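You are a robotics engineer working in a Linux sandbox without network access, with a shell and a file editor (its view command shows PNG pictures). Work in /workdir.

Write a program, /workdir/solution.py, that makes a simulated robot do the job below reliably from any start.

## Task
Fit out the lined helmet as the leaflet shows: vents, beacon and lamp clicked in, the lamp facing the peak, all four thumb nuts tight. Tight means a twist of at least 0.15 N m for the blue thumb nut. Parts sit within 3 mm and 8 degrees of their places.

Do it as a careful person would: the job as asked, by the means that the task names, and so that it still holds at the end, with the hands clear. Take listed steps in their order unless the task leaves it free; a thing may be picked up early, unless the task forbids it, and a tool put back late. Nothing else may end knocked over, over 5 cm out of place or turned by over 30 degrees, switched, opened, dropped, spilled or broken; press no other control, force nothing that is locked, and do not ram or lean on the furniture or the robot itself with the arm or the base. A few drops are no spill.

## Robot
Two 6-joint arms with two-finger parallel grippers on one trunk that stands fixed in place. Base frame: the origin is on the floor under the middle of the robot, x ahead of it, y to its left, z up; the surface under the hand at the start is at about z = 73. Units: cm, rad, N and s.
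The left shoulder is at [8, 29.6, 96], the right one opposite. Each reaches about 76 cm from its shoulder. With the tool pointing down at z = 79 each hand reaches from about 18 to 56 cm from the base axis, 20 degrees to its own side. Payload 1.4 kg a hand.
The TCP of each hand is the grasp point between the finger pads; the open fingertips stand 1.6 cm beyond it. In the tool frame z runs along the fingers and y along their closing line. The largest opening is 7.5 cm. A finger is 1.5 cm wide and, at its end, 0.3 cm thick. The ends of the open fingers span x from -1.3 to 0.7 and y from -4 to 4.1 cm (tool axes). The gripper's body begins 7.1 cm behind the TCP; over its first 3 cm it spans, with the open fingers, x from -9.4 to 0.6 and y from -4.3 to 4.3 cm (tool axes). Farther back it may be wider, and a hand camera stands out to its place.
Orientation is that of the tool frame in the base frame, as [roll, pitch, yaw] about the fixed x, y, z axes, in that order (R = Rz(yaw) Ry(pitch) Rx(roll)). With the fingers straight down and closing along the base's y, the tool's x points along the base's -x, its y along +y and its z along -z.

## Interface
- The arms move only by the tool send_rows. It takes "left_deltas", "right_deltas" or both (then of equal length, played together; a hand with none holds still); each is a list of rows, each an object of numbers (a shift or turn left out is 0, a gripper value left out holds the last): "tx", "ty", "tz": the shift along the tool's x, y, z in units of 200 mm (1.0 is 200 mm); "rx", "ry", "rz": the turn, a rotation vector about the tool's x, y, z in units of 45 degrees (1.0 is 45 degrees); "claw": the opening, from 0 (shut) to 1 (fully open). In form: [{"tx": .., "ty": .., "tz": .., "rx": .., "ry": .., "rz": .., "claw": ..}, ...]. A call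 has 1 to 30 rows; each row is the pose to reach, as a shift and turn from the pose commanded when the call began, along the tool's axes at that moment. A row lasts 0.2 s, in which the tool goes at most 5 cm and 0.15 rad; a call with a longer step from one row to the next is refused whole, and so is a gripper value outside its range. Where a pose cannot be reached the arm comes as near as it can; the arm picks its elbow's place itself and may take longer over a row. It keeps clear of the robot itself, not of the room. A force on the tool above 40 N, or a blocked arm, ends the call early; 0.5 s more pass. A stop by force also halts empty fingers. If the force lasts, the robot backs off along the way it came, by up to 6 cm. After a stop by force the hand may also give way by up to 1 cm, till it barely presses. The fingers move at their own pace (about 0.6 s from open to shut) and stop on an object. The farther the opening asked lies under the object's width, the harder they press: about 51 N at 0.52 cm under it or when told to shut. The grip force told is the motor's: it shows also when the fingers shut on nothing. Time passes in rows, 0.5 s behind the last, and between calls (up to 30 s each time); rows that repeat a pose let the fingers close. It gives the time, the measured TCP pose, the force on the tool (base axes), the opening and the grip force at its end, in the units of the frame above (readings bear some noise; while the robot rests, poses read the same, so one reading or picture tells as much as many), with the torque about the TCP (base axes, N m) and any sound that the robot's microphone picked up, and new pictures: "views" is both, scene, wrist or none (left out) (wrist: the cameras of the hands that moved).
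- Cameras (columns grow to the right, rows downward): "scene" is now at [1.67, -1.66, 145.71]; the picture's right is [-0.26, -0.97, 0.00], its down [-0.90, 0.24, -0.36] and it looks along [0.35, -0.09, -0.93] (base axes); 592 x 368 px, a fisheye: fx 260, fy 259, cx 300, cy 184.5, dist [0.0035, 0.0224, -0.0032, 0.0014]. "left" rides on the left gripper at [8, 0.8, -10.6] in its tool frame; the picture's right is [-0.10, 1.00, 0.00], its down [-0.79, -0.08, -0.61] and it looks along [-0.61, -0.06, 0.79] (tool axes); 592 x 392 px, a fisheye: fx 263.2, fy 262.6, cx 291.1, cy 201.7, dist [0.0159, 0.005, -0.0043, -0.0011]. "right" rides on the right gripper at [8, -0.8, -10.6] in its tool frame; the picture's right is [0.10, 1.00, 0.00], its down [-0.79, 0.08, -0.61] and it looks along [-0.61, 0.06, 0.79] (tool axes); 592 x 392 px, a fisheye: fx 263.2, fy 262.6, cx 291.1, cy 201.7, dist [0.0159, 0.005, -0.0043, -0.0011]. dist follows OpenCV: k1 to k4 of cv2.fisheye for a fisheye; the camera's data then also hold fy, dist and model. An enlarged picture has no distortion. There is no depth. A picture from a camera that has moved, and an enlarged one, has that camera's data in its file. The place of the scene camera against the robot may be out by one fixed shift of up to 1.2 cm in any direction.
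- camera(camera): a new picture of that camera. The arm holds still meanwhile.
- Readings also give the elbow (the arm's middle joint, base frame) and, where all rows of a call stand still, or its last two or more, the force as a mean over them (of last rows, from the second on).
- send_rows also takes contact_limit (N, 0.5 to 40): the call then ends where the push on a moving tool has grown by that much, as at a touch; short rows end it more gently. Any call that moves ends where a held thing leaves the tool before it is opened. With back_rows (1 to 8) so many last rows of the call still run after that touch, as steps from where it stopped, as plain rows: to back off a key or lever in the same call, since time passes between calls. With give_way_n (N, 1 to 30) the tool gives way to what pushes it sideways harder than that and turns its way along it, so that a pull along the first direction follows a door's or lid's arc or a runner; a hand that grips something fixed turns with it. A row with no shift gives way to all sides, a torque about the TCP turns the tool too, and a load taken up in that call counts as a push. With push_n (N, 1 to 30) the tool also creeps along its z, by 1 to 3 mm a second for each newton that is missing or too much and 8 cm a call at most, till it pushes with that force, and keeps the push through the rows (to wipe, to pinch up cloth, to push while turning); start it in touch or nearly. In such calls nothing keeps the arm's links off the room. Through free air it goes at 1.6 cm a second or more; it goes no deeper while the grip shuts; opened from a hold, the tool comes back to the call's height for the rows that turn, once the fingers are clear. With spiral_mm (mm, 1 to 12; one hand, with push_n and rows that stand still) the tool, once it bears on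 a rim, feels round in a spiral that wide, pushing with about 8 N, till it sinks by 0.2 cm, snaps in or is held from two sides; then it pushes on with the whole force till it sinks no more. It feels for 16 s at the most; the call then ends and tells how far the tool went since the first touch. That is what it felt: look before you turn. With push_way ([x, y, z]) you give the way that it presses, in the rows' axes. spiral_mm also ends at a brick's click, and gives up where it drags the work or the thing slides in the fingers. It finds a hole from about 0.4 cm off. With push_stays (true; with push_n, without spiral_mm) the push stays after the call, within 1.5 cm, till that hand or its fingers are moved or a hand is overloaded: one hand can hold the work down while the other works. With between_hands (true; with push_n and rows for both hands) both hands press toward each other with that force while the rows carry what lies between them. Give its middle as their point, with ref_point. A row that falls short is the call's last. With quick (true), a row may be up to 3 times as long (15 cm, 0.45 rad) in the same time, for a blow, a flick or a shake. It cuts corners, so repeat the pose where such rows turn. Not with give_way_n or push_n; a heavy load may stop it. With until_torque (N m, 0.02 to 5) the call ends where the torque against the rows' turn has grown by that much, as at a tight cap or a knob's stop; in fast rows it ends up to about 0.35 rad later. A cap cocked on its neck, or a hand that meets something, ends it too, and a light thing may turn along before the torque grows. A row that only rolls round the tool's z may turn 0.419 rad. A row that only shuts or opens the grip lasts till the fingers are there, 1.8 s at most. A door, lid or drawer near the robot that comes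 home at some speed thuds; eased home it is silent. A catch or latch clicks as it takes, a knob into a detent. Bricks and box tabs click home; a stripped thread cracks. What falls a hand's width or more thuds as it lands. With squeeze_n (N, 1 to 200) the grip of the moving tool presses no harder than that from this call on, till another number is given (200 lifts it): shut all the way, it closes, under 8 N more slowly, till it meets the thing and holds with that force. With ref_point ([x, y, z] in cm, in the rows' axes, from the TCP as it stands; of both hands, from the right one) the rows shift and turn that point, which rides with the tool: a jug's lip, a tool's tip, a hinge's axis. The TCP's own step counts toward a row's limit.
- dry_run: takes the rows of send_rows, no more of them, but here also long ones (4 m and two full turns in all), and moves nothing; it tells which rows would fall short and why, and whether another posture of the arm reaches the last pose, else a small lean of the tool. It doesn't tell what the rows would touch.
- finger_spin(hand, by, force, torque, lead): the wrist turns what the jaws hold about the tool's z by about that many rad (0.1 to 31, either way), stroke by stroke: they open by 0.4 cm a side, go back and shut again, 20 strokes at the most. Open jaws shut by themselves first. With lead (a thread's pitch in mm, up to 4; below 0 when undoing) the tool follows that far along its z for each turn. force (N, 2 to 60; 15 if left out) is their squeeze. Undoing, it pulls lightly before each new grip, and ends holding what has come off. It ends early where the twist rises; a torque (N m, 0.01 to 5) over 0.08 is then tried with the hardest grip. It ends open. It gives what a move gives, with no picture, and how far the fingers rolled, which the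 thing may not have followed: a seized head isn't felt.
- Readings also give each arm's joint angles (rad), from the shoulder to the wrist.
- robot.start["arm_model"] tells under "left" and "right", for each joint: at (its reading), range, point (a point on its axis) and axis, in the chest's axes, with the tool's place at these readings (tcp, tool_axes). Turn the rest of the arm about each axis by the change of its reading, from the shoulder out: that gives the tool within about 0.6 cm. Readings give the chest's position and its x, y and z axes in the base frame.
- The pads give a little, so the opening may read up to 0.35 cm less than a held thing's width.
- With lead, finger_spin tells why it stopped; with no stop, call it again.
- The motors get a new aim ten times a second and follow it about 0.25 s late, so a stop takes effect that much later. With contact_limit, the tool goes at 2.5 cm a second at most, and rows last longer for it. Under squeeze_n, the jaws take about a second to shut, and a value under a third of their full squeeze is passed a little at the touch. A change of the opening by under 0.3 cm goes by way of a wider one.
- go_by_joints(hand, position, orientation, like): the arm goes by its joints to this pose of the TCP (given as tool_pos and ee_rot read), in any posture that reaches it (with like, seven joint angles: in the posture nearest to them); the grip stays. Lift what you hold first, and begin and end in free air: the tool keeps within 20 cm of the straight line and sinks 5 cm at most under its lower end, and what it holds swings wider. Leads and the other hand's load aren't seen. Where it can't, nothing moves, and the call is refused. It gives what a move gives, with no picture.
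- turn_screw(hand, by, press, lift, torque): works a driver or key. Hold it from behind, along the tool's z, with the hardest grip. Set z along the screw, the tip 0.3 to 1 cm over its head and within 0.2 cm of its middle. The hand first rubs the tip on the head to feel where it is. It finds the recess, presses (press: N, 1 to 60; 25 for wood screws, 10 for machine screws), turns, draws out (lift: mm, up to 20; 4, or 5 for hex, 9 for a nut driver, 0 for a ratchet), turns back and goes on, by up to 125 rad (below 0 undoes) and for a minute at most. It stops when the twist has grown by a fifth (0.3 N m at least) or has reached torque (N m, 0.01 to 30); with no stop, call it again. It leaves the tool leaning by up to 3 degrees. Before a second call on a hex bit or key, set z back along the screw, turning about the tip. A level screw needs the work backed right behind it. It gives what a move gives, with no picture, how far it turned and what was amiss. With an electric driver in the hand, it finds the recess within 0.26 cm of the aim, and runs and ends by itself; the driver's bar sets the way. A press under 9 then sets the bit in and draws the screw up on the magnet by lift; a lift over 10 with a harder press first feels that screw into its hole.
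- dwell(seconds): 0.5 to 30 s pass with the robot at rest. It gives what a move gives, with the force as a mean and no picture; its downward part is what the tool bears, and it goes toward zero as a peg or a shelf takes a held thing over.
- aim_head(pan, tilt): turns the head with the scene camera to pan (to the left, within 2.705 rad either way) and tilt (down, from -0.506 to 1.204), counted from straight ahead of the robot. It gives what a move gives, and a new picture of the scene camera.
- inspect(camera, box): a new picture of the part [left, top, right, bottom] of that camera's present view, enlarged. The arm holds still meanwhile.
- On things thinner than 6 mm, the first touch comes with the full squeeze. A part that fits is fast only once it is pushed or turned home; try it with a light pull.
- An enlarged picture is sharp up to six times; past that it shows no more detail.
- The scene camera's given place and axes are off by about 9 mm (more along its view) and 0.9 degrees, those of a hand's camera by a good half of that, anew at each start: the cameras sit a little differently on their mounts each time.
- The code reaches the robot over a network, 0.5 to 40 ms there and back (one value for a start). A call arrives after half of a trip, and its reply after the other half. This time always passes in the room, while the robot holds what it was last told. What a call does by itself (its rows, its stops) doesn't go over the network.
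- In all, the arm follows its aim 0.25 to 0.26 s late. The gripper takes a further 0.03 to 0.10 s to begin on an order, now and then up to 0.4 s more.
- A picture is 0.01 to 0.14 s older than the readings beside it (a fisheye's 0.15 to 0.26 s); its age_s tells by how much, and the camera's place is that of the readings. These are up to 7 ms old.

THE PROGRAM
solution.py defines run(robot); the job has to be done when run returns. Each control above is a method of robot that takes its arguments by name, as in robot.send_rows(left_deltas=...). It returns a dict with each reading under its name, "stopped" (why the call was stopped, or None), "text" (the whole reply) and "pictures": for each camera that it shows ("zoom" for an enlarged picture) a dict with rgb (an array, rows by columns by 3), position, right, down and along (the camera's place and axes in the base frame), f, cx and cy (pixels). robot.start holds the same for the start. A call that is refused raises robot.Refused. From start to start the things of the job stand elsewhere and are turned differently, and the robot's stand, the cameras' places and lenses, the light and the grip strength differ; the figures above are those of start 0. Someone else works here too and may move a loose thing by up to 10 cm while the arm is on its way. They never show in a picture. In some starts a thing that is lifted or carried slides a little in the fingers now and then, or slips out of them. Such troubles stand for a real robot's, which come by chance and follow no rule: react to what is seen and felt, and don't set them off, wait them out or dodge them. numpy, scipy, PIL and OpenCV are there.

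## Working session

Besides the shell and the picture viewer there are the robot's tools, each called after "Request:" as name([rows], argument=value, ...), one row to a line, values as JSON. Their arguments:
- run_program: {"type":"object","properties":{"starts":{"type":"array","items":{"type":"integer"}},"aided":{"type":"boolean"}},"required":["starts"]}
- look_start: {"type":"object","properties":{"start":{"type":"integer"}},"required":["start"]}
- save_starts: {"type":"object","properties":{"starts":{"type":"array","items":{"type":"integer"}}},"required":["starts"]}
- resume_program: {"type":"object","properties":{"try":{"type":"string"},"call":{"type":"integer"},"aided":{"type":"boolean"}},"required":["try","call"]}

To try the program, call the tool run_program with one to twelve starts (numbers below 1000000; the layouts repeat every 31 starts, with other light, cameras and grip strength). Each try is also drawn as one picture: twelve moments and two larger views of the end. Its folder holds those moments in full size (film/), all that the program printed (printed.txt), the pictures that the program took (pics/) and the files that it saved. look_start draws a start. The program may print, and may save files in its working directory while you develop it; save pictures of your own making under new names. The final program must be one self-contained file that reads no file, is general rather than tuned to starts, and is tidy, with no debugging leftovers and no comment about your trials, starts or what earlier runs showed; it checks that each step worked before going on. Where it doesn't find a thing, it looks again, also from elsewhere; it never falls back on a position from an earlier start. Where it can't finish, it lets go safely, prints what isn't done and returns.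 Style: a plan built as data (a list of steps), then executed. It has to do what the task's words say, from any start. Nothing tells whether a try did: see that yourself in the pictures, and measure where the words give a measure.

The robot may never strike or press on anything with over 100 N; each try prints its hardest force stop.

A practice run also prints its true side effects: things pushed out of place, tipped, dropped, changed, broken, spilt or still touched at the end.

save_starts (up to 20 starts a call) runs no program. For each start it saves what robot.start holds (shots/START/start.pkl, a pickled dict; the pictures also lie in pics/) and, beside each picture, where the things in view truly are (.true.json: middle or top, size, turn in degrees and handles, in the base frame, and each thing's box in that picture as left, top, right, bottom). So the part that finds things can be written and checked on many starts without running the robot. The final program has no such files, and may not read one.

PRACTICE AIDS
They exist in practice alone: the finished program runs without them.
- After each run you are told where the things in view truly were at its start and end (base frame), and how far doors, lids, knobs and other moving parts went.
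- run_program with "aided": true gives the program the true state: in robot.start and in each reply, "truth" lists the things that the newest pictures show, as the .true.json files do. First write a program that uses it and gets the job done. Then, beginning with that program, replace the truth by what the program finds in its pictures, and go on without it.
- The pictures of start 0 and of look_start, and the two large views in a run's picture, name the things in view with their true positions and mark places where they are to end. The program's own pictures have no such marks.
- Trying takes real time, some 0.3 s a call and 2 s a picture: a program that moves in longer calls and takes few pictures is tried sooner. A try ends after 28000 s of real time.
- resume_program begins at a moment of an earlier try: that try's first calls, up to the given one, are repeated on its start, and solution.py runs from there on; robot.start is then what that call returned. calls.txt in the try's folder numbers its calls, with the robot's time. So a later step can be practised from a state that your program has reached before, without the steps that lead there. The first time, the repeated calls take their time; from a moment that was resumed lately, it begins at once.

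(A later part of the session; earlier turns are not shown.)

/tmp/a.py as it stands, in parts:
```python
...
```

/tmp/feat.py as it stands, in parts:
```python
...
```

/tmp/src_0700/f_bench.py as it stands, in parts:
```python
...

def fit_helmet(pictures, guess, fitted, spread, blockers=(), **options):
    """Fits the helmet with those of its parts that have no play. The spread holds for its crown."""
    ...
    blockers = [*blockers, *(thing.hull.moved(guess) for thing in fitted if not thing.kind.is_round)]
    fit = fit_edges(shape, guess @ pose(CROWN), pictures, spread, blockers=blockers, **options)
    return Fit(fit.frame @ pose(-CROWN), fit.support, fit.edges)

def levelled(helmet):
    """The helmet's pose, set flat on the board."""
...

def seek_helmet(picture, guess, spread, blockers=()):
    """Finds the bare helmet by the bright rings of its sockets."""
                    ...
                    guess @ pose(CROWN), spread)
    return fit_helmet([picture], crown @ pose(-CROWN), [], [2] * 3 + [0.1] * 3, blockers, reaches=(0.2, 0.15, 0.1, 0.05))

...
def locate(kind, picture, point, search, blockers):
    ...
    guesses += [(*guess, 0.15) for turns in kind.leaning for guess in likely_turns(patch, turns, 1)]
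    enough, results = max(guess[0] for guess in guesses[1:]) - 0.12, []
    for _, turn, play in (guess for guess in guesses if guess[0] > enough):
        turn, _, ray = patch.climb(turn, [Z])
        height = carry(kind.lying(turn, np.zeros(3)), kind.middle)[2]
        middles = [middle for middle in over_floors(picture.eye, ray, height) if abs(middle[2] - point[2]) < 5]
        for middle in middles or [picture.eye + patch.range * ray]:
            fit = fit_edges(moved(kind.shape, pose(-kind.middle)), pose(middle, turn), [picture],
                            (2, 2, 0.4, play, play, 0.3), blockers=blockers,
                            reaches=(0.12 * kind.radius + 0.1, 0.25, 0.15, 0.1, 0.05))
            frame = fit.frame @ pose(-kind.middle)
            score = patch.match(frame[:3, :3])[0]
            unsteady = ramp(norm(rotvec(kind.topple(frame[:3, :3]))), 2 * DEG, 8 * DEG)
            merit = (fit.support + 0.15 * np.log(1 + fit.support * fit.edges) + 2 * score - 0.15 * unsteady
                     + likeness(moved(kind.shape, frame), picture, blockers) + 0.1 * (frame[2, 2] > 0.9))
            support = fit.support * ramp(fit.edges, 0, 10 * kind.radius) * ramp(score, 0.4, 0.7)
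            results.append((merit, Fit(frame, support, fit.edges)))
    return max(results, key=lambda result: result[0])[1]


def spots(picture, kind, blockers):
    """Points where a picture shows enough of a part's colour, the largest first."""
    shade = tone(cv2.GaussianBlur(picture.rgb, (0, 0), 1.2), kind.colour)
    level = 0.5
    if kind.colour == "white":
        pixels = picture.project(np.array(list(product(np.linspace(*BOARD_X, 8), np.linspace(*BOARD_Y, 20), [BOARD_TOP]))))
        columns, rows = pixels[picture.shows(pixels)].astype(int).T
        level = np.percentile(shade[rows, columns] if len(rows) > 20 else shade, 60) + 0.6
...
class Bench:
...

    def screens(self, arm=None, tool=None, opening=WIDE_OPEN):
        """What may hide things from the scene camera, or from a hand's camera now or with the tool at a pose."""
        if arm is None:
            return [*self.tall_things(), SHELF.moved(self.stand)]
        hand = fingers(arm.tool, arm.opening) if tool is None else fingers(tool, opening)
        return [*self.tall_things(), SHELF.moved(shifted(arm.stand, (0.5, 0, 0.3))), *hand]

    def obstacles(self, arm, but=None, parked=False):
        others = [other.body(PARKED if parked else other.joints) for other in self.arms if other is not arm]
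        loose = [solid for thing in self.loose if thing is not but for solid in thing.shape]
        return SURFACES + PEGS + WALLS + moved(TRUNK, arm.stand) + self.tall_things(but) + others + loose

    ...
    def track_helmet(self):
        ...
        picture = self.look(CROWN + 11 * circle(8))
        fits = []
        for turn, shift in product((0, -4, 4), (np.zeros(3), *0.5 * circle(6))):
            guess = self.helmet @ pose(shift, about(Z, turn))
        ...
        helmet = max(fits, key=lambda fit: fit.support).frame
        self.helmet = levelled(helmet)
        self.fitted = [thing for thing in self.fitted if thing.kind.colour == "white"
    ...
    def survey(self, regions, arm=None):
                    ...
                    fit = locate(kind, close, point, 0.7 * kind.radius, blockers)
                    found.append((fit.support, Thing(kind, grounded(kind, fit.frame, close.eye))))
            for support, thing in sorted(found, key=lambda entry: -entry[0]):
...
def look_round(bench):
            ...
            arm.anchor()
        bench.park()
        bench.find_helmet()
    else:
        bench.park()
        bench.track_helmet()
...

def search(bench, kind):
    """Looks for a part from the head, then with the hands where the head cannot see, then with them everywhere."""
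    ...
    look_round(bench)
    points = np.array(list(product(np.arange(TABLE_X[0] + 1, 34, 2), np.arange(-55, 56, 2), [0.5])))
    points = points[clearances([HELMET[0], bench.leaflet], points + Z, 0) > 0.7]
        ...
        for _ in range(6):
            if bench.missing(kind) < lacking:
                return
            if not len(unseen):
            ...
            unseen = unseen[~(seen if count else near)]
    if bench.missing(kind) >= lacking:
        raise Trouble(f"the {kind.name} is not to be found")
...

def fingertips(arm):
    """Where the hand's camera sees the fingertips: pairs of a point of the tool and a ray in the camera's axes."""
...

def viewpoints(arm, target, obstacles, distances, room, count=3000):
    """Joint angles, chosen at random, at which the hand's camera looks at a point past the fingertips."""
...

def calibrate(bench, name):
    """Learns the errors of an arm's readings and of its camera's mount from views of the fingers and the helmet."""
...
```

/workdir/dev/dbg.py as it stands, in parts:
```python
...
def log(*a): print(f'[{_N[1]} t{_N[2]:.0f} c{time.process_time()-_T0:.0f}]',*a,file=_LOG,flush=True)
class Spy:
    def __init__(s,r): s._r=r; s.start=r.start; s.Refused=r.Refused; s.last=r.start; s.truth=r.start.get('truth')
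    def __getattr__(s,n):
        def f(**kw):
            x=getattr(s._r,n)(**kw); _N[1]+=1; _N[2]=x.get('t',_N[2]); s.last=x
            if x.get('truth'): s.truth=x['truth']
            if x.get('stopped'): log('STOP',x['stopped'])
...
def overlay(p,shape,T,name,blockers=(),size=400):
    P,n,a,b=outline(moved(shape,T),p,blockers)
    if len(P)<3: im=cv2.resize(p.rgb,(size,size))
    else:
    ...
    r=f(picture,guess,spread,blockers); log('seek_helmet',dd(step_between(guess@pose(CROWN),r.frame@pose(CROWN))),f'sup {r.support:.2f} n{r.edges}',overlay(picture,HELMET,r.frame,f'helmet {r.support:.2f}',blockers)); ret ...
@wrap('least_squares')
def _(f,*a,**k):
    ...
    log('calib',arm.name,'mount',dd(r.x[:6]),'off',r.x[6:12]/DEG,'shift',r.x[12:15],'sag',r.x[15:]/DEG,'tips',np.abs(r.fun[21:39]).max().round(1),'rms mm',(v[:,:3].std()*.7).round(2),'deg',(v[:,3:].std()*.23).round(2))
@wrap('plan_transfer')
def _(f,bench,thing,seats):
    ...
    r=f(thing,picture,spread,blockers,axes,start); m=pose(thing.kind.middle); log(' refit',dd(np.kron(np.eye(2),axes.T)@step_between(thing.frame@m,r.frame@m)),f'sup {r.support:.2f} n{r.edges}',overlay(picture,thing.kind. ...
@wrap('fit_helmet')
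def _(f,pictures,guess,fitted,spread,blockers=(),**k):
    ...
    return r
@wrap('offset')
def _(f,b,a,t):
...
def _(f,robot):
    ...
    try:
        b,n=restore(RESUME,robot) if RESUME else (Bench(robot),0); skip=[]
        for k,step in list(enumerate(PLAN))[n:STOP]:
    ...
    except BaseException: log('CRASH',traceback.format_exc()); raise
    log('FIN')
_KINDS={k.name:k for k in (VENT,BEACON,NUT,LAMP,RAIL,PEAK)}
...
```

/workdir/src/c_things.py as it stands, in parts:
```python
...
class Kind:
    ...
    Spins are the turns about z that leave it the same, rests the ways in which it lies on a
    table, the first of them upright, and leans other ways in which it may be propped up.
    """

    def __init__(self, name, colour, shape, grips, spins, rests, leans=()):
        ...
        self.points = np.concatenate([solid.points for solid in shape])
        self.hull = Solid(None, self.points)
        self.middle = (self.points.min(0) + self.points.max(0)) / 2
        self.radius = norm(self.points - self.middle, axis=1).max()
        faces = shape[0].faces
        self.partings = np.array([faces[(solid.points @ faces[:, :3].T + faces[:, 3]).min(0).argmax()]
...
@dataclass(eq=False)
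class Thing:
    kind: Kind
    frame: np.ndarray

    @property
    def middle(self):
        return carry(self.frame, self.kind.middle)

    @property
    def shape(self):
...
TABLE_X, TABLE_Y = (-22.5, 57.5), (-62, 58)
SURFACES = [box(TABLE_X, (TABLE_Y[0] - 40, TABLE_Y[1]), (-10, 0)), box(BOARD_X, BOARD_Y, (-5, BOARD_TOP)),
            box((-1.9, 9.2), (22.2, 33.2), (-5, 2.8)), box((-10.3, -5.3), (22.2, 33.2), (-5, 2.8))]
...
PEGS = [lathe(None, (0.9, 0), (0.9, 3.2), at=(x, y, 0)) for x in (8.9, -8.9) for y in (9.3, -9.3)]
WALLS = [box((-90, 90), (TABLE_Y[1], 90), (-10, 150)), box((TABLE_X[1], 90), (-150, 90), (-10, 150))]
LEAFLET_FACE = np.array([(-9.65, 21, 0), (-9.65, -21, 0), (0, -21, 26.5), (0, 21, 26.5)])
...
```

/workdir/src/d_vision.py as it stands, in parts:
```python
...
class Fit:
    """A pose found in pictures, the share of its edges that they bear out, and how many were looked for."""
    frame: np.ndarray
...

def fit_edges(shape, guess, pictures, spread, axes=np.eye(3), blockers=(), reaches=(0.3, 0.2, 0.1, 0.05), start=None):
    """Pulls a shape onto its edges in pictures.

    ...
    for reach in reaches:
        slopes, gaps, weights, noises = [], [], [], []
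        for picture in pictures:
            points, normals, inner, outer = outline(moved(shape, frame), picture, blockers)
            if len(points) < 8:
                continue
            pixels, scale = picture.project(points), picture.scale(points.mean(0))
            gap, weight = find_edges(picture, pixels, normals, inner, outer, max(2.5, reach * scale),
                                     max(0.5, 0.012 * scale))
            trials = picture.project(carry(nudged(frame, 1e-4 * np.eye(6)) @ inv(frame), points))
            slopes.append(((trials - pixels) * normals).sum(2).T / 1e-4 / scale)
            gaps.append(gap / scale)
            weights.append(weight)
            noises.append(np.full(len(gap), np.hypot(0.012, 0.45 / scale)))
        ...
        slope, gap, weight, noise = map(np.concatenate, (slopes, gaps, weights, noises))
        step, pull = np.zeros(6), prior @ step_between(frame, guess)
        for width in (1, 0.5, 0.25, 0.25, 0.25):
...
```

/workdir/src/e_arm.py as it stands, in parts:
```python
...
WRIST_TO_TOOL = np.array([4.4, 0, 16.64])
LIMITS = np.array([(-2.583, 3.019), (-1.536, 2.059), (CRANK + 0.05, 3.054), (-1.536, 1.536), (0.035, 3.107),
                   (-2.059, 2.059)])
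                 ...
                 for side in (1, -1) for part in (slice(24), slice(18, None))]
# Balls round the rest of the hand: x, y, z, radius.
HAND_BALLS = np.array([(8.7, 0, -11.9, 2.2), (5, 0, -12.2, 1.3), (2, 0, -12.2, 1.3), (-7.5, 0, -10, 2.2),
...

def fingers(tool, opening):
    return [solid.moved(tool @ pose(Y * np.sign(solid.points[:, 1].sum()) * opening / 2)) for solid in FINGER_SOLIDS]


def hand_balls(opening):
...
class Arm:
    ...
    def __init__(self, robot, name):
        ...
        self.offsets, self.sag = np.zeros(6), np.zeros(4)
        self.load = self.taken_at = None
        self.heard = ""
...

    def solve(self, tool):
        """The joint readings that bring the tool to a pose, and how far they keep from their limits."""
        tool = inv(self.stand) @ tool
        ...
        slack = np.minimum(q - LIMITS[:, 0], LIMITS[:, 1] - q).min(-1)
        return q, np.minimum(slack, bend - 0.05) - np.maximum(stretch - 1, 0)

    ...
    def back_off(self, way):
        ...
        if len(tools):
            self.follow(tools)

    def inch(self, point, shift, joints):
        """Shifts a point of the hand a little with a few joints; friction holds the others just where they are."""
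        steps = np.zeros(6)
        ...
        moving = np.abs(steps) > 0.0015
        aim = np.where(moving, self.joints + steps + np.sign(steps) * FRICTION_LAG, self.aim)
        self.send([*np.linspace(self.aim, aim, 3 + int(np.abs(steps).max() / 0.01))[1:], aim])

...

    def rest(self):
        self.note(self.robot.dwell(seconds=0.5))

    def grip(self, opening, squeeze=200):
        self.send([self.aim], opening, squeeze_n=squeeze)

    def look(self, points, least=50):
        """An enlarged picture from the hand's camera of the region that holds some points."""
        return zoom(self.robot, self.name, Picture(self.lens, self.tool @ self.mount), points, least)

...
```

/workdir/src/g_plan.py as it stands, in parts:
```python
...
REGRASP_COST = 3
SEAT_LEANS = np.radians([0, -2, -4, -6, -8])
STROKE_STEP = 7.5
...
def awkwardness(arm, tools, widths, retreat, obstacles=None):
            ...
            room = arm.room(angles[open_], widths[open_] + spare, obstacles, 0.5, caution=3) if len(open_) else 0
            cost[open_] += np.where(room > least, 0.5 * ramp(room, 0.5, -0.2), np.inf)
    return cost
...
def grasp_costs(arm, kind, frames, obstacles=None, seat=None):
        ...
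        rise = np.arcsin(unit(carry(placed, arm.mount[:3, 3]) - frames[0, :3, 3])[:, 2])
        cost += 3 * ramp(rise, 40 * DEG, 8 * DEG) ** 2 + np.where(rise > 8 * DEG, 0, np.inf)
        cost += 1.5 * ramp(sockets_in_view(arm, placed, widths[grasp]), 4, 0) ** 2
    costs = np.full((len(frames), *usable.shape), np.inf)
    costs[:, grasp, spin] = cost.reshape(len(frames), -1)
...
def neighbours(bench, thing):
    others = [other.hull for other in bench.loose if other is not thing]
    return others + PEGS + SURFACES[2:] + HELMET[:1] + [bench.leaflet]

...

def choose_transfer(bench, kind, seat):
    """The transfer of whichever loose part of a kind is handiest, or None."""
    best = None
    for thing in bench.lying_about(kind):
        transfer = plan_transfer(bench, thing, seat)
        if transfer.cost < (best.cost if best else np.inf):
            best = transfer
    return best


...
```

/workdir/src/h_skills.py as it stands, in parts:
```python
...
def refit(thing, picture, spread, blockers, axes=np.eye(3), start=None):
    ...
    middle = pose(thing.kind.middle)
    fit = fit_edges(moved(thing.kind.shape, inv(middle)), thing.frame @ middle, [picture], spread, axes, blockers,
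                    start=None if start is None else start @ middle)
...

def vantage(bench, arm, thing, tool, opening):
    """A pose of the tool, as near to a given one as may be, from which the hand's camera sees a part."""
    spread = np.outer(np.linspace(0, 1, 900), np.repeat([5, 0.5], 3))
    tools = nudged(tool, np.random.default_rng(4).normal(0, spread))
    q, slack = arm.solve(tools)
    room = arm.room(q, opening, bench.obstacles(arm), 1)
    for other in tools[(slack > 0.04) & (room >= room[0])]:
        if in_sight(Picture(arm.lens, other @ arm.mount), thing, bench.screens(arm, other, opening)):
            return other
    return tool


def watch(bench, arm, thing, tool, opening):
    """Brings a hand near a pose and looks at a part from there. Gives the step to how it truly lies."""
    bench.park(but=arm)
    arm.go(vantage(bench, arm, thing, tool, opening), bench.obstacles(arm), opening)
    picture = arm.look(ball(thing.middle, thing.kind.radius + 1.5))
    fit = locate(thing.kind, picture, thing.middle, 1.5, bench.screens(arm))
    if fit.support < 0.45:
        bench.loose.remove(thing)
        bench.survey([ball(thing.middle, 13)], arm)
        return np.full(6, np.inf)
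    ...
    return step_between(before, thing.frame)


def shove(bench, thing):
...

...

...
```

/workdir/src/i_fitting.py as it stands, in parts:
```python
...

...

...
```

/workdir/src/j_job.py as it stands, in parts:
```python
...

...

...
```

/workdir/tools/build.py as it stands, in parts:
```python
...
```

View /tmp/m.png

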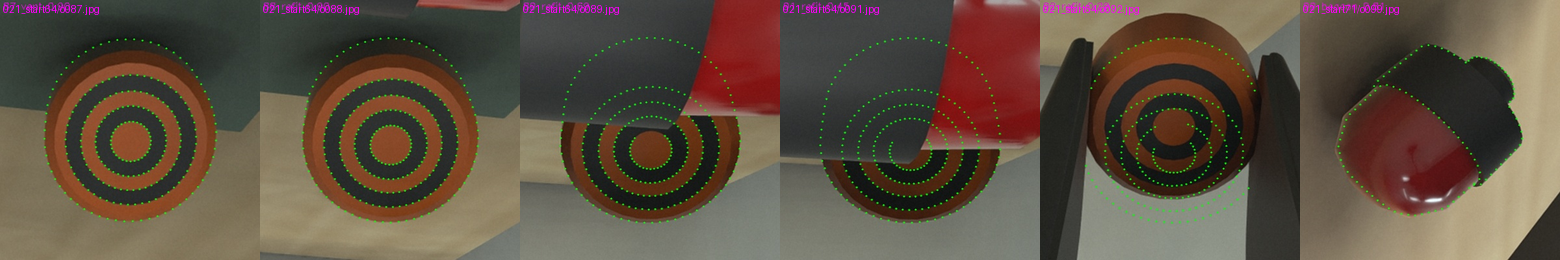

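```bash
cd /workdir && cat > /tmp/e1.py <<'EOF'
import sys; sys.path.insert(0,'tools')
from ed import sub
sub('c',
('''class Thing:
    kind: Kind
    frame: np.ndarray
''','''class Thing:
    """A part at a pose. The pose is exact if the scene camera gave it, for that knows no errors of the arms."""
    kind: Kind
    frame: np.ndarray
    is_exact: bool = False
'''),
('''        self.hull = Solid(None, self.points)
''','''        self.hull = Solid(None, self.points)
        self.vivid = [Solid(None, solid.points) if solid.colour == "dark" and not solid.is_mark else solid
                      for solid in shape]
'''),
('''    table, the first of them upright, and leans other ways in which it may be propped up.
''','''    table, the first of them upright, and leans other ways in which it may be propped up.
    The vivid shape leaves out the dark pieces, which are lost against the helmet.
'''),
('box(TABLE_X, (TABLE_Y[0] - 40, TABLE_Y[1]), (-10, 0))','box(TABLE_X, TABLE_Y, (-10, 0))'),
('''box((TABLE_X[1], 90), (-150, 90), (-10, 150))]''','''box((TABLE_X[1], 90), (-150, 90), (-10, 150)),
         box((5, 90), (-150, TABLE_Y[0] - 3), (-10, 15))]'''),
)
sub('e',
('(CRANK + 0.05, 3.054)','(CRANK + 0.12, 3.054)'),
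('''        return q, np.minimum(slack, bend - 0.05) - np.maximum(stretch - 1, 0)''','''        return q, np.minimum(slack, (UPPER_ARM + FOREARM - 0.1 - np.hypot(out, up)) / 12)'''),
('''and how far they keep from their limits."""''','''and how far they keep from their limits and full stretch."""'''),
('''def fingers(tool, opening):
    return [solid.moved(tool @ pose(Y * np.sign(solid.points[:, 1].sum()) * opening / 2)) for solid in FINGER_SOLIDS]
''','''def fingers(tool, opening):
    spread = [solid.moved(pose(Y * np.sign(solid.points[:, 1].sum()) * opening / 2)) for solid in FINGER_SOLIDS]
    return moved([*spread, PALM], tool)
'''),
('# Balls round the rest','PALM = box((-9.4, 0.7), (-4.6, 4.6), (-10, -4.7))\n# Balls round the rest'),
('self.load = self.taken_at = None','self.load = self.taken_at = self.calibration = None'),
('''        aim = np.where(moving, self.joints + steps + np.sign(steps) * FRICTION_LAG, self.aim)
''','''        lead = np.clip(np.sign(steps) * (self.aim - self.joints), FRICTION_LAG, 3 * FRICTION_LAG)
        aim = np.where(moving, self.joints + steps + np.sign(steps) * lead, self.aim)
'''),
('''            self.follow(tools)

''','''            self.follow(tools)
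            self.rest()

'''),
('''    def rest(self):
        self.note(self.robot.dwell(seconds=0.5))
''','''    def rest(self):
        """Waits till the arm stands still."""
        for _ in range(5):
            before = self.joints
            self.note(self.robot.dwell(seconds=0.5))
            if np.abs(self.joints - before).max() < 0.004:
                break
'''),
)
sub('f',
(('def levelled','def seek_helmet'),'''def refind_helmet(picture, guess, fitted, spread, blockers=()):
    """Fits the helmet, from ever farther starts as long as the picture bears the fit out poorly."""
    best, random = fit_helmet(picture, guess, fitted, spread, blockers), np.random.default_rng(2)
    for count in range(40):
        if best.support > 0.72 - 0.15 * (count > 6) or best.edges < 25:
            break
        step = random.normal(0, (0.3, 0.3, 0, 0, 0, 0.03)) * min(0.7 + count / 10, 2)
        other = fit_helmet(picture, nudged(guess, step), fitted, np.multiply(spread, (3, 3, 1, 1, 1, 4)), blockers)
        best = other if other.support > best.support + 0.08 else best
    return best


def levelled(helmet):
    """The helmet's pose, set flat on the board."""
    return pose(carry(helmet, CROWN) * (1, 1, 0), rot(rotvec(helmet[:3, :3]) * Z))


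'''),
('def fit_helmet(pictures,','def fit_helmet(picture,'),
('guess @ pose(CROWN), pictures, spread','guess @ pose(CROWN), picture, spread'),
('fit_helmet([picture], crown','fit_helmet(picture, crown'),
(('    enough, results = max(','def spots('),'''    enough, results = max(guess[0] for guess in guesses[1:]) - 0.12, []

    def weigh(middle, turn, play):
        fit = fit_edges(moved(kind.shape, pose(-kind.middle)), pose(middle, turn), picture,
                        (2, 2, 0.4, play, play, 0.3), blockers=blockers,
                        reaches=(0.12 * kind.radius + 0.1, 0.25, 0.15, 0.1, 0.05))
        frame = fit.frame @ pose(-kind.middle)
        score = patch.match(frame[:3, :3])[0]
        unsteady = ramp(norm(rotvec(kind.topple(frame[:3, :3]))), 2 * DEG, 8 * DEG)
        is_propped = np.ptp(floor_under(middle + kind.radius * circle(8)).clip(0)) > 0
        merit = (fit.support + 0.15 * np.log(1 + fit.support * fit.edges) + 2 * score + 0.1 * (frame[2, 2] > 0.9)
                 + likeness(moved(kind.shape, frame), picture, blockers) - unsteady * (0.08 if is_propped else 0.2))
        support = fit.support * ramp(fit.edges, 0, 10 * kind.radius) * ramp(score, 0.4, 0.7)
        results.append((merit, Fit(frame, support, fit.edges)))
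        return max(results, key=lambda result: result[0])[1]

    for _, turn, play in (guess for guess in guesses if guess[0] > enough):
        turn, _, ray = patch.climb(turn, [Z])
        height = carry(kind.lying(turn, np.zeros(3)), kind.middle)[2]
        middles = [middle for middle in over_floors(picture.eye, ray, height) if abs(middle[2] - point[2]) < 5]
        for middle in middles or [picture.eye + patch.range * ray]:
            best = weigh(middle, turn, play)
    return weigh(carry(best.frame, kind.middle), best.frame[:3, :3], 0.15)


'''),
(('    def screens(self','    def obstacles'),'''    def screens(self, arm=None, tool=None, opening=WIDE_OPEN):
        """What may hide things from the scene camera, or from a hand's camera now or with the tool at a pose."""
        if arm is None:
            return [*self.tall_things(), SHELF.moved(self.stand)]
        hand = fingers(arm.tool, arm.opening) if tool is None else fingers(tool, opening)
        return [*self.tall_things(), SHELF.moved(shifted(arm.stand, (0.5, 0, 0.3))), *hand]

    def others(self, thing):
        return [other.hull for other in self.loose if other is not thing]

'''),
(('        fits = []\n','        self.helmet = levelled(helmet)'),'''        helmet = refind_helmet(picture, self.helmet, self.fitted, (0.3, 0.3, 0.02, 0.001, 0.001, 0.03)).frame
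'''),
('''Thing(kind, grounded(kind, fit.frame, close.eye))))''','''Thing(kind, frame, arm is None and fit.support > 0.7)))'''),
('''                    found.append((fit.support''','''                    frame = grounded(kind, fit.frame, close.eye)
                    found.append((fit.support'''),
(('def search(bench, kind)','    points = np.array(list(product(np.arange(TABLE_X'),'''def search(bench, kinds=KIT):
    """Looks for missing parts from the head, then with the hands where the head cannot see, then everywhere."""
    look_round(bench)
'''),
('''            if bench.missing(kind) < lacking:
                return''','''            if not any(map(bench.missing, kinds)):
                return'''),
(('    if bench.missing(kind) >= lacking:','def viewpoints'),'''    for kind in filter(bench.missing, kinds):
        raise Trouble(f"a {kind.name} is not to be found")


'''),
(('def calibrate(bench',None),''),
)
s=open('/tmp/src_0700/f_bench.py').read(); tips=s[s.index('def fingertips'):s.index('def viewpoints')]
sub('d',
('def fit_edges(shape, guess, pictures,','def fit_edges(shape, guess, picture,'),
('onto its edges in pictures.','onto its edges in a picture.'),
('A pose found in pictures, the share of its edges that they bear out','A pose found in a picture, the share of its edges that this bears out'),
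(('        slopes, gaps, weights, noises = [], [], [], []','        step, pull = '),'''        points, normals, inner, outer = outline(moved(shape, frame), picture, blockers)
        if len(points) < 8:
            return Fit(frame, 0, 0)
        pixels, scale = picture.project(points), picture.scale(points.mean(0))
        gap, weight = find_edges(picture, pixels, normals, inner, outer, max(2.5, reach * scale),
                                 max(0.5, 0.012 * scale))
        trials = picture.project(carry(nudged(frame, 1e-4 * np.eye(6)) @ inv(frame), points))
        slope, gap = ((trials - pixels) * normals).sum(2).T / 1e-4 / scale, gap / scale
        noise = np.hypot(0.012, 0.45 / scale)
'''))
sub('g',
('''    others = [other.hull for other in bench.loose if other is not thing]
    return others + PEGS''','''    return bench.others(thing) + PEGS'''),
('''np.where(room > least, 0.5 * ramp(room, 0.5, -0.2), np.inf)''','''np.where(room > least, 0.7 * ramp(room, 0.5, max(least, -0.2)), np.inf)'''),
('''        cost += 3 * ramp(rise, 40 * DEG, 8 * DEG) ** 2 + np.where(rise > 8 * DEG, 0, np.inf)
        cost += 1.5 * ramp(sockets_in_view(arm, placed, widths[grasp]), 4, 0) ** 2
''','''        cost += 7 * ramp(rise, 40 * DEG, 10 * DEG) ** 2 + np.where(rise > 10 * DEG, 0, np.inf)
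        cost += 1.5 * kind.is_round * ramp(rise, 60 * DEG, 80 * DEG)
        cost += 6 * ramp(sockets_in_view(arm, placed, widths[grasp]), 4, 0) ** 3
'''),
('[0, -2, -4, -6, -8]','[0, -2, -4, -6, -8, -10]'),
)
sub('h',
('''    fit = fit_edges(moved(thing.kind.shape, inv(middle)), thing.frame @ middle, [picture],''','''    fit = fit_edges(moved(thing.kind.vivid, inv(middle)), thing.frame @ middle, picture,'''),
(('def vantage(','def shove('),'''def vantage(bench, arm, thing, tool, opening):
    """A roomy pose of the tool, as near to a given one as may be, from which the hand's camera sees a part."""
    shares = np.linspace(0, 1, 1200)[:, None]
    tools = nudged(tool, np.random.default_rng(4).normal(shares * (0, 0, 8, 0, 0, 0), shares * np.repeat([5, 0.5], 3)))
    q, slack = arm.solve(tools)
    for other in tools[(slack > 0.04) & (arm.room(q, opening, bench.obstacles(arm), 1) > 0.8)]:
        blockers = bench.screens(arm, other, opening) + bench.others(thing)
        if in_sight(Picture(arm.lens, other @ arm.mount), thing, blockers):
            return other
    return tool


def watch(bench, arm, thing, tool, opening):
    """Brings a hand near a pose and looks at a part from there. Gives the step to how it truly lies."""
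    bench.park(but=arm)
    arm.go(vantage(bench, arm, thing, tool, opening), bench.obstacles(arm), opening)
    picture = arm.look(ball(thing.middle, thing.kind.radius + 1.5))
    fit = locate(thing.kind, picture, thing.middle, 1.5, bench.screens(arm) + bench.others(thing))
    if fit.support < 0.45:
        bench.loose.remove(thing)
        bench.survey([ball(thing.middle, 13)], arm)
        return np.full(6, np.inf)
    seen = Thing(thing.kind, settled(thing, fit.frame))
    turn = thing.kind.difference(seen.frame[:3, :3], thing.frame[:3, :3])
    thing.is_exact &= norm(seen.middle - thing.middle) < 1 and turn < 6 * DEG
    if thing.is_exact and fit.support > 0.65:
        arm.calibration.learn([seen.middle], [thing.middle])
        seen.frame = settled(thing, arm.camera @ inv(picture.frame) @ fit.frame)
    before, thing.frame = thing.frame, grounded(thing.kind, seen.frame, arm.camera[:3, 3])
    return step_between(before, thing.frame)


'''),
('''def shove(bench, thing):
    """Pushes a part some way toward where it can be taken, if it lies where it was thought to."""''','''def shove(bench, thing, leeway):
    """Pushes a part some way toward where it can be taken, if it lies where it was thought to."""'''),
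('if norm(step[:3]) < 0.2 and norm(step[3:]) < 8 * DEG:','if norm(step[:3]) < 0.25 + leeway and norm(step[3:]) < 20 * DEG:\n        thing.is_exact = False'),
('def approach(bench, transfer):','def approach(bench, transfer, leeway):'),
('''    if norm(step[:3]) > 0.8 or norm(step[3:]) > 8 * DEG or slack.min() < 0.045 or room.min() < 0.05:
        return False
    if norm(step_between(arm.tool, shifted(tool, lift)) * np.repeat([1, 10], 3)) > 2:''','''    if norm(step[:3]) > 0.8 or norm(step[3:]) > 0.15 + leeway or slack.min() < 0.035 or room.min() < 0.05 - leeway / 3:
        return False
    if norm(step_between(arm.tool, shifted(tool, lift)) * np.repeat([1, 10], 3)) > 1.5:'''),
('bench.screens(arm) + SURFACES[1:])\n        is_hidden = fit.edges < 20','blockers)\n        is_hidden = fit.edges < 20'),
('''        fit = refit(thing, picture, (0.3, 0.3, 0.1,''','''        blockers = bench.screens(arm) + bench.others(thing) + SURFACES[1:]
        fit = refit(thing, picture, (0.3, 0.3, 0.1,'''),
(('def check_load(arm)',None),'''def check_load(arm):
    """Looks how the part sits in the fingers now. A change counts only if it explains the picture clearly better."""
    kind, tool = arm.load.kind, arm.tool
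    if arm.opening < 0.5:
        arm.load = None
        raise Trouble(f"the {kind.name} slipped out of the fingers")
    thing, blockers = Thing(kind, tool @ arm.load.frame), fingers(tool, arm.opening)
    picture, spread = arm.look(ball(thing.middle, kind.radius + 0.5)), np.array([0.12, 0.05, 0.12, 0.01, 0.04, 0.01])
    fits = [(0, refit(thing, picture, spread / 1000, blockers, tool[:3, :3])),
            (0.05, refit(thing, picture, spread, blockers, tool[:3, :3]))]
    if fits[1][1].support < 0.75:
        patch = Patch(picture, kind, thing.middle, 1.5, blockers)
        for _, turn in likely_turns(patch, about(tool[:3, 1], range(-60, 61, 6)) @ thing.frame[:3, :3], 4):
            start = pose(picture.eye + patch.range * patch.match(turn)[1] - turn @ kind.middle, turn)
            fits.append((0.17, refit(thing, picture, (0.6, 0.1, 0.6, 0.06, 0.4, 0.06), blockers, tool[:3, :3], start)))
    fit = max(fits, key=lambda entry: entry[1].support - entry[0])[1]
    if fit.support < 0.4:
        raise Trouble(f"the {kind.name} is not made out in the fingers")
    arm.load.frame = inv(tool) @ fit.frame


# ---------------------------------------------------------------------------- calibration

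'''+tips+'''class Calibration:
    """Learns the errors of an arm's readings and of its camera's mount from what that camera sees."""
    SPREAD = np.repeat([0.6, 0.012, 0.035, 1, 0.015, 0.003], [3, 3, 6, 3, 4, 2])

    def __init__(self, arm, stand):
        self.arm, self.stand, self.tips = arm, stand, fingertips(arm)
        self.errors, self.sights = np.zeros(len(self.SPREAD)), np.zeros((0, 12))
        self.learn([], [])

    def misfit(self, errors):
        arm, (joints, seen, true) = self.arm, np.split(self.sights, (6, 9), axis=1)
        arm.mount, arm.offsets, arm.sag = nudged(MOUNTS[arm.name], errors[:6]), errors[6:12], errors[15:19]
        arm.stand = nudged(np.eye(4), np.r_[errors[12:15], errors[19:], 0]) @ self.stand
        gaps = [errors / self.SPREAD / 2, (unit(carry(inv(arm.mount), self.tips[:, 0])) - self.tips[:, 1]) / 0.001]
        if len(joints):
            gaps.append((carry(arm.tool_at(joints) @ arm.mount, seen[:, None])[:, 0] - true) / 0.1)
        return np.concatenate(gaps, axis=None)

    def learn(self, seen, true):
        """Takes in that some points, as the camera now sees them, truly lie elsewhere."""
        for point, place in zip(seen, true):
            self.sights = np.vstack([self.sights, np.r_[self.arm.joints, carry(inv(self.arm.camera), point), place]])
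        self.errors = least_squares(self.misfit, self.errors, x_scale=self.SPREAD, loss="soft_l1").x
        self.misfit(self.errors)


def spread_out(points, count):
    """The numbers of some points that lie far apart, beginning with the one in the middle."""
    chosen = [norm(points - points.mean(0), axis=1).argmin()]
    while len(chosen) < min(count, len(points)):
        chosen.append(norm(points[:, None] - points[chosen], axis=2).min(1).argmax())
    return chosen


def calibrate(bench, name):
    """Shows a hand's camera its fingers, the helmet from several sides and parts all over the bench."""
    arm, views = next(arm for arm in bench.arms if arm.name == name), 0
    arm.calibration = Calibration(arm, bench.stand)
    choices, steep = viewpoints(arm, CROWN + 2 * Y, bench.obstacles(arm), (21, 30), 5, count=8000)
    choices = choices[steep > min(0.55, np.median(steep))]
    choices, marks = choices[spread_out(choices / (choices.std(0) + 0.05), 14)], CROWN + 18 * circle(3)
    for q in [choices[0], *sorted(choices[1:7], key=lambda q: q[5]), *choices[7:]]:
        arm.travel(q, bench.obstacles(arm), WIDE_OPEN)
        arm.rest()
        picture, doubt = arm.look(CROWN + 2 * Y + 9.5 * circle(12)), 1 if views < 2 else 0.5
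        fit = seek_helmet(picture, np.eye(4), np.repeat([1.3, 0.035], 3) * doubt, fingers(arm.tool, arm.opening))
        if fit.support > 0.55 and fit.edges > 120:
            arm.calibration.learn(carry(fit.frame, marks), marks)
            views += 1
        if views == 7:
            break
    if views < 4:
        raise Trouble(f"the {name} hand's camera does not make out the helmet")
    things = [thing for thing in bench.loose if thing.is_exact and arm.side * thing.middle[1] < 10]
    for number in spread_out(np.array([CROWN, *(thing.middle for thing in things)]), 5):
        if number:
            thing = things[number - 1]
            choices, steep = viewpoints(arm, thing.middle, bench.obstacles(arm), (17, 22), 2.5)
            if len(choices) and thing in bench.loose:
                watch(bench, arm, thing, arm.tool_at(choices[np.abs(steep - 0.75).argmin()]), WIDE_OPEN)
    bench.park()


'''),
)
sub('e',('''    def solve(self, tool):''','''    @property
    def camera(self):
        return self.tool @ self.mount

    def solve(self, tool):'''),('Picture(self.lens, self.tool @ self.mount)','Picture(self.lens, self.camera)'))
sub('i',
(('    spread = np.array([0.15, 0.15, 0.1, 0.003','    if fit.support < 0.4:\n        raise Trouble("the helmet'),'''    fit = refind_helmet(picture, bench.helmet, bench.fitted, (0.15, 0.15, 0.1, 0.003, 0.003, 0.008), blockers)
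    if fit.edges < 25:
        return bench.helmet, picture
'''),
(('def click_in(','def put_on_studs'),'''def click_in(bench, arm, target, seat):
    """Presses a vent, the beacon or the lamp home, harder and harder till it is heard to snap."""
    for forces in ((9, 13, 17), (11, 15, 20)):
        arm.heard = ""
        gap = lower_in(bench, arm, target, seat.depth, seat.depth - 0.05)
        home = shifted(arm.tool, gap)
        for force in forces:
            if "snap" not in arm.heard:
                arm.glide(home, pace=0.2, press=force)
        arm.glide(shifted(home, (arm.tool - home)[:3, 3]))
        if "snap" in arm.heard:
            return leave_fitted(bench, arm, seat.frame, 0.35)
        arm.back_off((seat.depth + 0.7) * Z)
    raise Trouble(f"the {arm.load.kind.name} did not click in")


'''),
('''                let_go(bench, arm, 2.5 * Z)
                return
''','''                let_go(bench, arm, 2.5 * Z)
                if measure(bench, arm, nut, spread)[0][2, 3] > seat.frame[2, 3] + 0.2:
                    raise Trouble("the thumb nut is stuck above its seat")
                return
'''),
('''measure(bench, arm, nut, (0.03, 0.03, 0.2, 0.03, 0.03, 0.03))''','measure(bench, arm, nut, spread)'),
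('''    nut = bench.fitted_at(seat)
''','''    nut, spread = bench.fitted_at(seat), (0.03, 0.03, 0.2, 0.03, 0.03, 0.03)
'''),
)
sub('g',('''def choose_transfer(bench, kind, seat):
    """The transfer of whichever loose part of a kind is handiest, or None."""
    best = None
    for thing in bench.lying_about(kind):
        transfer = plan_transfer(bench, thing, seat)
        if transfer.cost < (best.cost if best else np.inf):
            best = transfer
    return best
''','''def choose_transfer(bench, kind, seat):
    """The transfer of the handiest part of a kind. Those behind the helmet go first, before more is in their way."""
    things = bench.lying_about(kind)
    behind = [thing for thing in things if thing.middle[0] > 0 and abs(thing.middle[1]) < 22]
    return min((plan_transfer(bench, thing, seat) for thing in behind or things), key=lambda transfer: transfer.cost)
'''))
sub('j',
(('    for _ in range(24):','    raise Trouble(f"no hand can take'),'''    for count in range(20):
        if bench.missing(kind):
            search(bench, [kind])
        transfer, leeway = choose_transfer(bench, kind, seat), 0.07 * (count % 5)
        if np.isinf(transfer.cost):
            shove(bench, transfer.thing, leeway)
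        elif approach(bench, transfer, leeway):
            pick(bench, transfer)
            return transfer
'''),
(('        if arm.opening < 0.5:\n','    bench.park()\n\n\ndef carry_out'),'''        if arm.opening < 0.5:
            arm.load = None
        elif not arm.load and arm.is_gripping:
            arm.grip(arm.opening + 1)
        obstacles = bench.obstacles(arm)
        if arm.room(arm.joints, arm.opening, obstacles) < 1:
            arm.back_off(3 * (Z if carry(arm.tool, PAD)[2] > 12 else way_back(arm.tool)))
        arm.anchor()
        if arm.load:
            set_down(bench, arm, arm.taken_at)
'''))
sub('dev/dbg.py',
("            if x.get('truth'): s.truth","            _CALLS.append((_N[1],n,{k:v for k,v in x.items() if k not in ('pictures','text','truth')},[a.aim for a in _ARMS]))\n            if x.get('truth'): s.truth"),
("class Spy:","_CALLS=[]; _ARMS=[]\nclass Spy:"),
("(Bench(robot),0); skip=[]","(Bench(robot),0); skip=[]; _ARMS[:]=b.arms"),
("    log('FIN')","    log('FIN'); pickle.dump(_CALLS,open('calls.pkl','wb'))"),
(("@wrap('least_squares')","@wrap('plan_transfer')"),'''@wrap('Calibration.learn')
def _(f,c,seen,true):
    f(c,seen,true); r=c.misfit(c.errors)[39:].reshape(-1,3)*.1
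    if len(seen): log('learn',c.arm.name,np.mean(true,0),'err',np.mean(seen,0)-np.mean(true,0),'after',r[-len(seen):].mean(0),'rms',r.std().round(3))
'''),
(("@wrap('fit_helmet')","@wrap('offset')"),'''@wrap('refind_helmet')
def _(f,picture,guess,fitted,spread,blockers=()):
    r=f(picture,guess,fitted,spread,blockers)
    log(' helmet',dd(step_between(guess@pose(CROWN),r.frame@pose(CROWN))),f'sup {r.support:.2f} n{r.edges}',overlay(picture,HELMET+[s for t in fitted for s in t.shape],r.frame,f'helmet {r.support:.2f}',blockers))
    return r
'''))
EOF
python3 /tmp/e1.py && python3 tools/build.py dbg && python3 tools/lint.py; grep -n "thing.shape\], pose(-CROWN)" src/f_bench.py; python3 -c "
import json;print(json.load(open('runs/021_start69/pics/308_zoom.json')))" | cut -c1-400
```

```text
2149 lines
10 long lines
26:    shape = moved(HELMET + [solid for thing in fitted if thing.kind.is_round for solid in thing.shape], pose(-CROWN))Traceback (most recent call last):
  File "<string>", line 2, in <module>
    import json;print(json.load(open('runs/021_start69/pics/308_zoom.json')))
                                ~~~~^^^^^^^^^^^^^^^^^^^^^^^^^^^^^^^^^^^^^^^
FileNotFoundError: [Errno 2] No such file or directory: 'runs/021_start69/pics/308_zoom.json'
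```

```bash
cd /workdir && export OMP_NUM_THREADS=1 && cat > /tmp/e1.py <<'EOF'
import sys; sys.path.insert(0,'tools')
from ed import sub
sub('f',('''    shape = moved(HELMET + [solid for thing in fitted if thing.kind.is_round for solid in thing.shape], pose(-CROWN))
''','''    parts = [solid.moved(thing.frame) for thing in fitted if thing.kind.is_round for solid in thing.kind.vivid]
    shape = moved(HELMET + parts, pose(-CROWN))
'''))
EOF
python3 /tmp/e1.py; ls runs/021_start69/pics | grep -E "^(29[5-9]|30[0-9]|31[0-3]).*png" | tr '\n' ' '; cat runs/021_start69/pics/307_zoom.json | tr -d ' \n' | cut -c1-330; grep -E "^(298|300|302|304|308|312) " runs/021_start69/calls.txt | tr '\n' ' '; ls runs/021_start69/pics | tail -1; grep -c inspect runs/021_start69/calls.txt
```

```text
295_zoom.png 297_zoom.png 299_zoom.png 302_zoom.png 304_zoom.png 312_zoom.png 298 402.8 s inspect 300 405.7 s inspect 302 407.5 s inspect 304 408.8 s inspect 308 414.1 s inspect 312 423.0 s inspect 998_zoom.png
318cat: runs/021_start69/pics/307_zoom.json: No such file or directory
```

```bash
cd /workdir && export OMP_NUM_THREADS=1 && cat >> tools/off.py <<'EOF'
import json,re
def pic(run,call,frame=np.eye(4)):
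    C=[int(l.split()[0]) for l in open(f'/workdir/runs/{run}/calls.txt') if l.strip().endswith('inspect')]
    F=sorted(glob.glob(f'/workdir/runs/{run}/pics/*_zoom.png'),key=lambda f:int(f.split('/')[-1].split('_')[0])); assert len(C)==len(F),(len(C),len(F))
    f=F[C.index(call)]; d=json.load(open(f[:-3]+'json')); d['rgb']=cv2.imread(f)[...,::-1]; return Picture(d,frame)
def cks(run): return sorted(int(re.findall(r'ck(\d+)',f)[0]) for f in glob.glob(f'/workdir/runs/{run}/ck*.pkl'))
def ck(run,call=0): return restore(f"/workdir/runs/{run}/ck{max([c for c in cks(run) if c<=call] or cks(run)[:1])}.pkl")
EOF
cat > /tmp/b.py <<'EOF'
exec(open('/workdir/tools/vis.py').read())
A=[]
for s,call,pitch in ((69,308,-50),(69,312,-50),(71,494,-50),(74,334,-50)):
    run=f'021_start{s}'; b,n=ck(run); arm=b.arms[0]
    C=[int(l.split()[0][1:]) for l in open(f'runs/{run}/log.txt') if 'refit' in l]; call=min(C,key=lambda c:abs(c-call))
    T,G=grasps(BEACON); g=[t[0] for t,gr in zip(T,G) if gr.fits and pit(t[0])==pitch][0]
    p=pic(run,call,g@arm.mount); th=Thing(BEACON,np.eye(4)); bl=fingers(g,2.65)
    for sp in ([.12,.05,.12,.01,.04,.01],[.6,.1,.6,.01,.01,.01]):
        f=refit(th,p,sp,bl,g[:3,:3]); print(s,call,f.frame[:3,3],angle(f.frame[:3,2],Z).round(2),round(f.support,2))
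    A.append(crop(p,BEACON.shape,f.frame,'',bl,300))
mont('/tmp/m.png',A,4,label=False)
EOF
python3 /tmp/b.py
```

```text
69 308 [-0.08 -0.08 -0.39] 0.06 0.63
69 308 [-0.08 -0.13 -0.62] 0.0 0.61
69 312 [ 0.05 -0.    0.03] 0.01 0.76
69 312 [ 0.06 -0.01  0.03] 0.0 0.76
71 494 [-0.01 -0.13  0.02] 0.01 0.08
71 494 [ 0.15 -0.26 -2.3 ] 0.0 0.3
74 328 [ 0.2  -0.02  0.32] 0.01 0.92
74 328 [ 0.2  -0.02  0.34] 0.0 0.92
```

View /tmp/m.png

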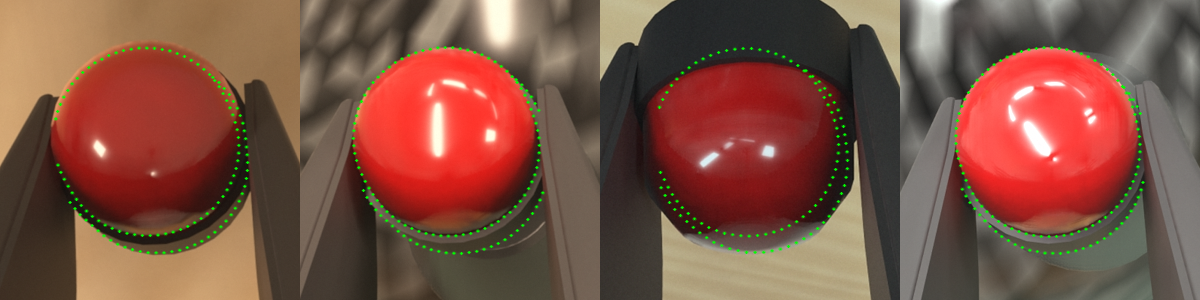

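```bash
cd /workdir && export OMP_NUM_THREADS=1 && cat > /tmp/e1.py <<'EOF'
import sys; sys.path.insert(0,'tools')
from ed import sub
sub('d',
('''along and about the given axes.
    """
    prior = np.kron(np.eye(2), axes.T) / np.array(spread)[:, None]
''','''along and about the given axes. The glossy red
    dome mirrors what is behind it and so looks smaller than it is: by how much is a seventh unknown.
    """
    prior = block_diag(axes.T, axes.T, 1) / np.r_[spread, 0.06][:, None]
'''),
('''        slope, gap = ((trials - pixels) * normals).sum(2).T / 1e-4 / scale, gap / scale
        noise = np.hypot(0.012, 0.45 / scale)
        step, pull = np.zeros(6), prior @ step_between(frame, guess)
''','''        slope = np.c_[((trials - pixels) * normals).sum(2).T / 1e-4 / scale, inner == "red"]
        gap, noise = gap / scale, np.hypot(0.012, 0.45 / scale)
        step, pull = np.zeros(7), prior[:, :6] @ step_between(frame, guess)
'''),
('nudged(frame, step), weight','nudged(frame, step[:6]), weight'))
sub('a',('from scipy.optimize','from scipy.linalg import block_diag\nfrom scipy.optimize'))
EOF
python3 /tmp/e1.py; python3 /tmp/b.py;  (python3 /tmp/feat.py 0 & python3 /tmp/feat.py 1; wait) 2>&1 | tail -5; python3 /tmp/show.py
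```

```text
69 308 [ 0.05 -0.04 -0.01] 0.03 0.55
69 308 [ 0.07 -0.04 -0.08] 0.0 0.6
69 312 [ 0.04 -0.01 -0.  ] 0.01 0.76
69 312 [ 0.07 -0.    0.07] 0.0 0.76
71 494 [ 0.55 -0.05 -0.11] 0.03 0.29
71 494 [ 0.61 -0.05 -0.34] 0.0 0.34
74 328 [ 0.1  -0.03  0.01] 0.01 0.87
74 328 [ 0.2  -0.02  0.34] 0.0 0.92
('vent', 1) [0.77 0.88 0.88 0.89] [0.98]
('beacon', 1) [0.73 0.85 0.86 0.87] [0.89]
('thumb nut', 1) [0.47 0.79 0.8  0.83] []
('lamp', 1) [0.83 0.83 0.83 0.84] [0.97]
('peak', 1) [0.82 0.84 0.84 0.84] [0.23 0.24 0.24 0.85]
('rail', 1) [0.87 0.88 0.88 0.89] [0.27 0.28 0.28 0.34]
('vent', 2) [0.75 0.78 0.93 0.95] []
('beacon', 2) [0.82 0.83 0.83 0.84] []
('thumb nut', 2) [0.69 0.7  0.74 0.76] [0.]
('lamp', 2) [0.76 0.81 0.86 0.87] [0.96]
('peak', 2) [0.05 0.18 0.75 0.8 ] []
('rail', 2) [0.81 0.83 0.84 0.85] []
```

View /tmp/m.png

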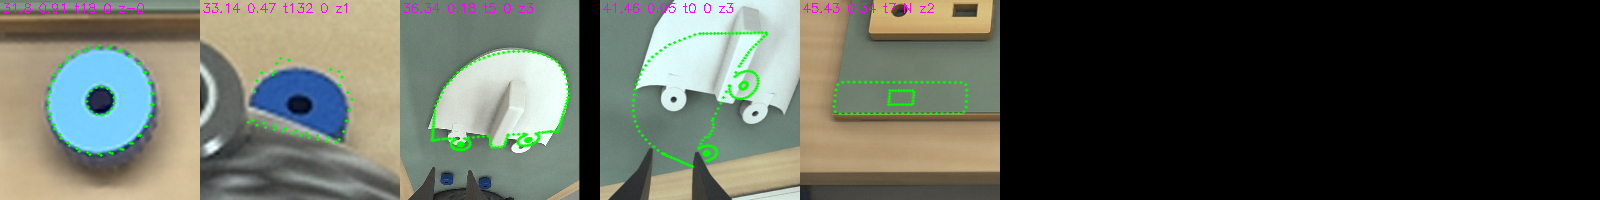

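```bash
cd /workdir && export OMP_NUM_THREADS=1 && sed -i 's/(7,up(VENT,15.07,4.7)),/(3,up(NUT,14.4,-0.8)),(7,up(VENT,15.07,4.7)),/' tools/hard.py && cat > /tmp/b.py <<'EOF'
exec(open('/workdir/tools/off.py').read())
b,n=ck('021_start62'); b.loose=[]
for a in b.arms: a.offsets*=0; a.sag*=0; a.mount=MOUNTS[a.name]
for x,y in product((37.5,47.5,52.5,57.5),(-10,0,10)):
    for a in b.arms: a.stand=pose((-x,-y,-73))
    b.fitted=[]; o=[]
    for s in PLAN[3:-1]:
        k,seat,_=s.details; T=grasps(k)[0]
        for lean in SEAT_LEANS:
            t=nudged(seat.frame,np.r_[0,0,0,Y*lean]); c=np.array([grasp_costs(a,k,t[None],b.obstacles(a,parked=True),seat)[0] for a in b.arms])
            if np.isfinite(c.min(2)).sum()>2: break
        a,g,sp=np.unravel_index(c.argmin(),c.shape); o.append(f"{k.name[0]}{c.min():.0f}/{pit(t@T[g,sp])}"+(f'L{lean/DEG:.0f}' if lean else ''))
        b.fitted.append(Thing(k,seat.frame))
        if k is NUT:
            try: o[-1]+=f's{len(plan_stroke(b,b.fitted[-1],seat)[1])//2}'
            except Trouble: o[-1]+='sX'
    print(x,y,*o,flush=True)
EOF
python3 /tmp/b.py > /tmp/b.out & python3 /tmp/a.py | cut -c1-200; wait; cat /tmp/b.out
```

```text
37.5 -10 v1/5 v1/10 v1/0 v1/0 b0/10 r0/5 t0/10s8 t0/0s8 p0/0 t0/5s8 t0/5s7 l0/10
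37.5 0 v1/20 v1/15 v0/10 v1/0 b0/0 r0/15 t0/10s8 t0/10s8 p0/-30 t0/5s8 t0/5s8 l0/15
37.5 10 v0/10 v1/5 v0/0 v1/0 b0/0 r0/5 t0/0s8 t0/10s8 p0/15 t0/15s8 t0/5s8 l0/5
47.5 -10 v1/20 v1/25 v1/5 v1/10 b1/20 r0/25 t0/20s8 t0/15s8 p0/-15 t0/15s7 t0/5s7 l0/20
47.5 0 v2/25 v2/25 v1/20 v1/15 b0/15 r1/30 t0/20s8 t0/20s6 p0/-25 t0/20s6 t0/10s6 l1/30
47.5 10 v1/25 v1/20 v0/10 v1/5 b0/10 r0/25 t0/15s8 t0/20s8 p0/35 t1/25s6 t0/15s8 l0/20
52.5 -10 v2/30 v2/30 v1/10 v1/20 b2/30 r0/-30 t1/25s6 t0/20s8 p1/-25 t1/25s5 t0/10s7 l0/-30
52.5 0 v3/35 v3/35 v1/25 v1/20 b1/20 r1/-35 t1/25s6 t1/25s6 p0/-25 t1/30s5 t0/20s5 l2/-30
52.5 10 v2/30 v2/30 v1/20 v1/15 b1/20 r0/-30 t0/20s7 t1/25s6 p1/-35 t3/35s4 t1/25s6 l1/-30
57.5 -10 v4/35 v5/42L-2 v1/20 v1/25 b3/35 r2/-50 t2/35s4 t1/30s4 p3/25 t2/30s5 t0/20s7 l3/30
57.5 0 v6/42L-2 v6/42L-2 v2/25 v2/25 b2/30 r2/-50 t3/35s4 t3/-60s4 p2/-50 t3/35s5 t1/25s5 l4/-50
57.5 10 v5/42L-2 v4/35 v1/25 v1/25 b1/25 r3/-45 t1/30s5 t2/35s4 p2/-50 t5/40s3 t2/30s4 l3/30Traceback (most recent call last):
  File "/tmp/a.py", line 5, in <module>
    if can_take(b,t,np.zeros((1,3)))[0]: o.append(f'OK {plan_transfer(b,t,seat_of(t.kind)).cost:.1f}'); break
                                                                          ~~~~~~~^^^^^^^^
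  File "<string>", line 8, in seat_of
IndexError: tuple index out of range
```

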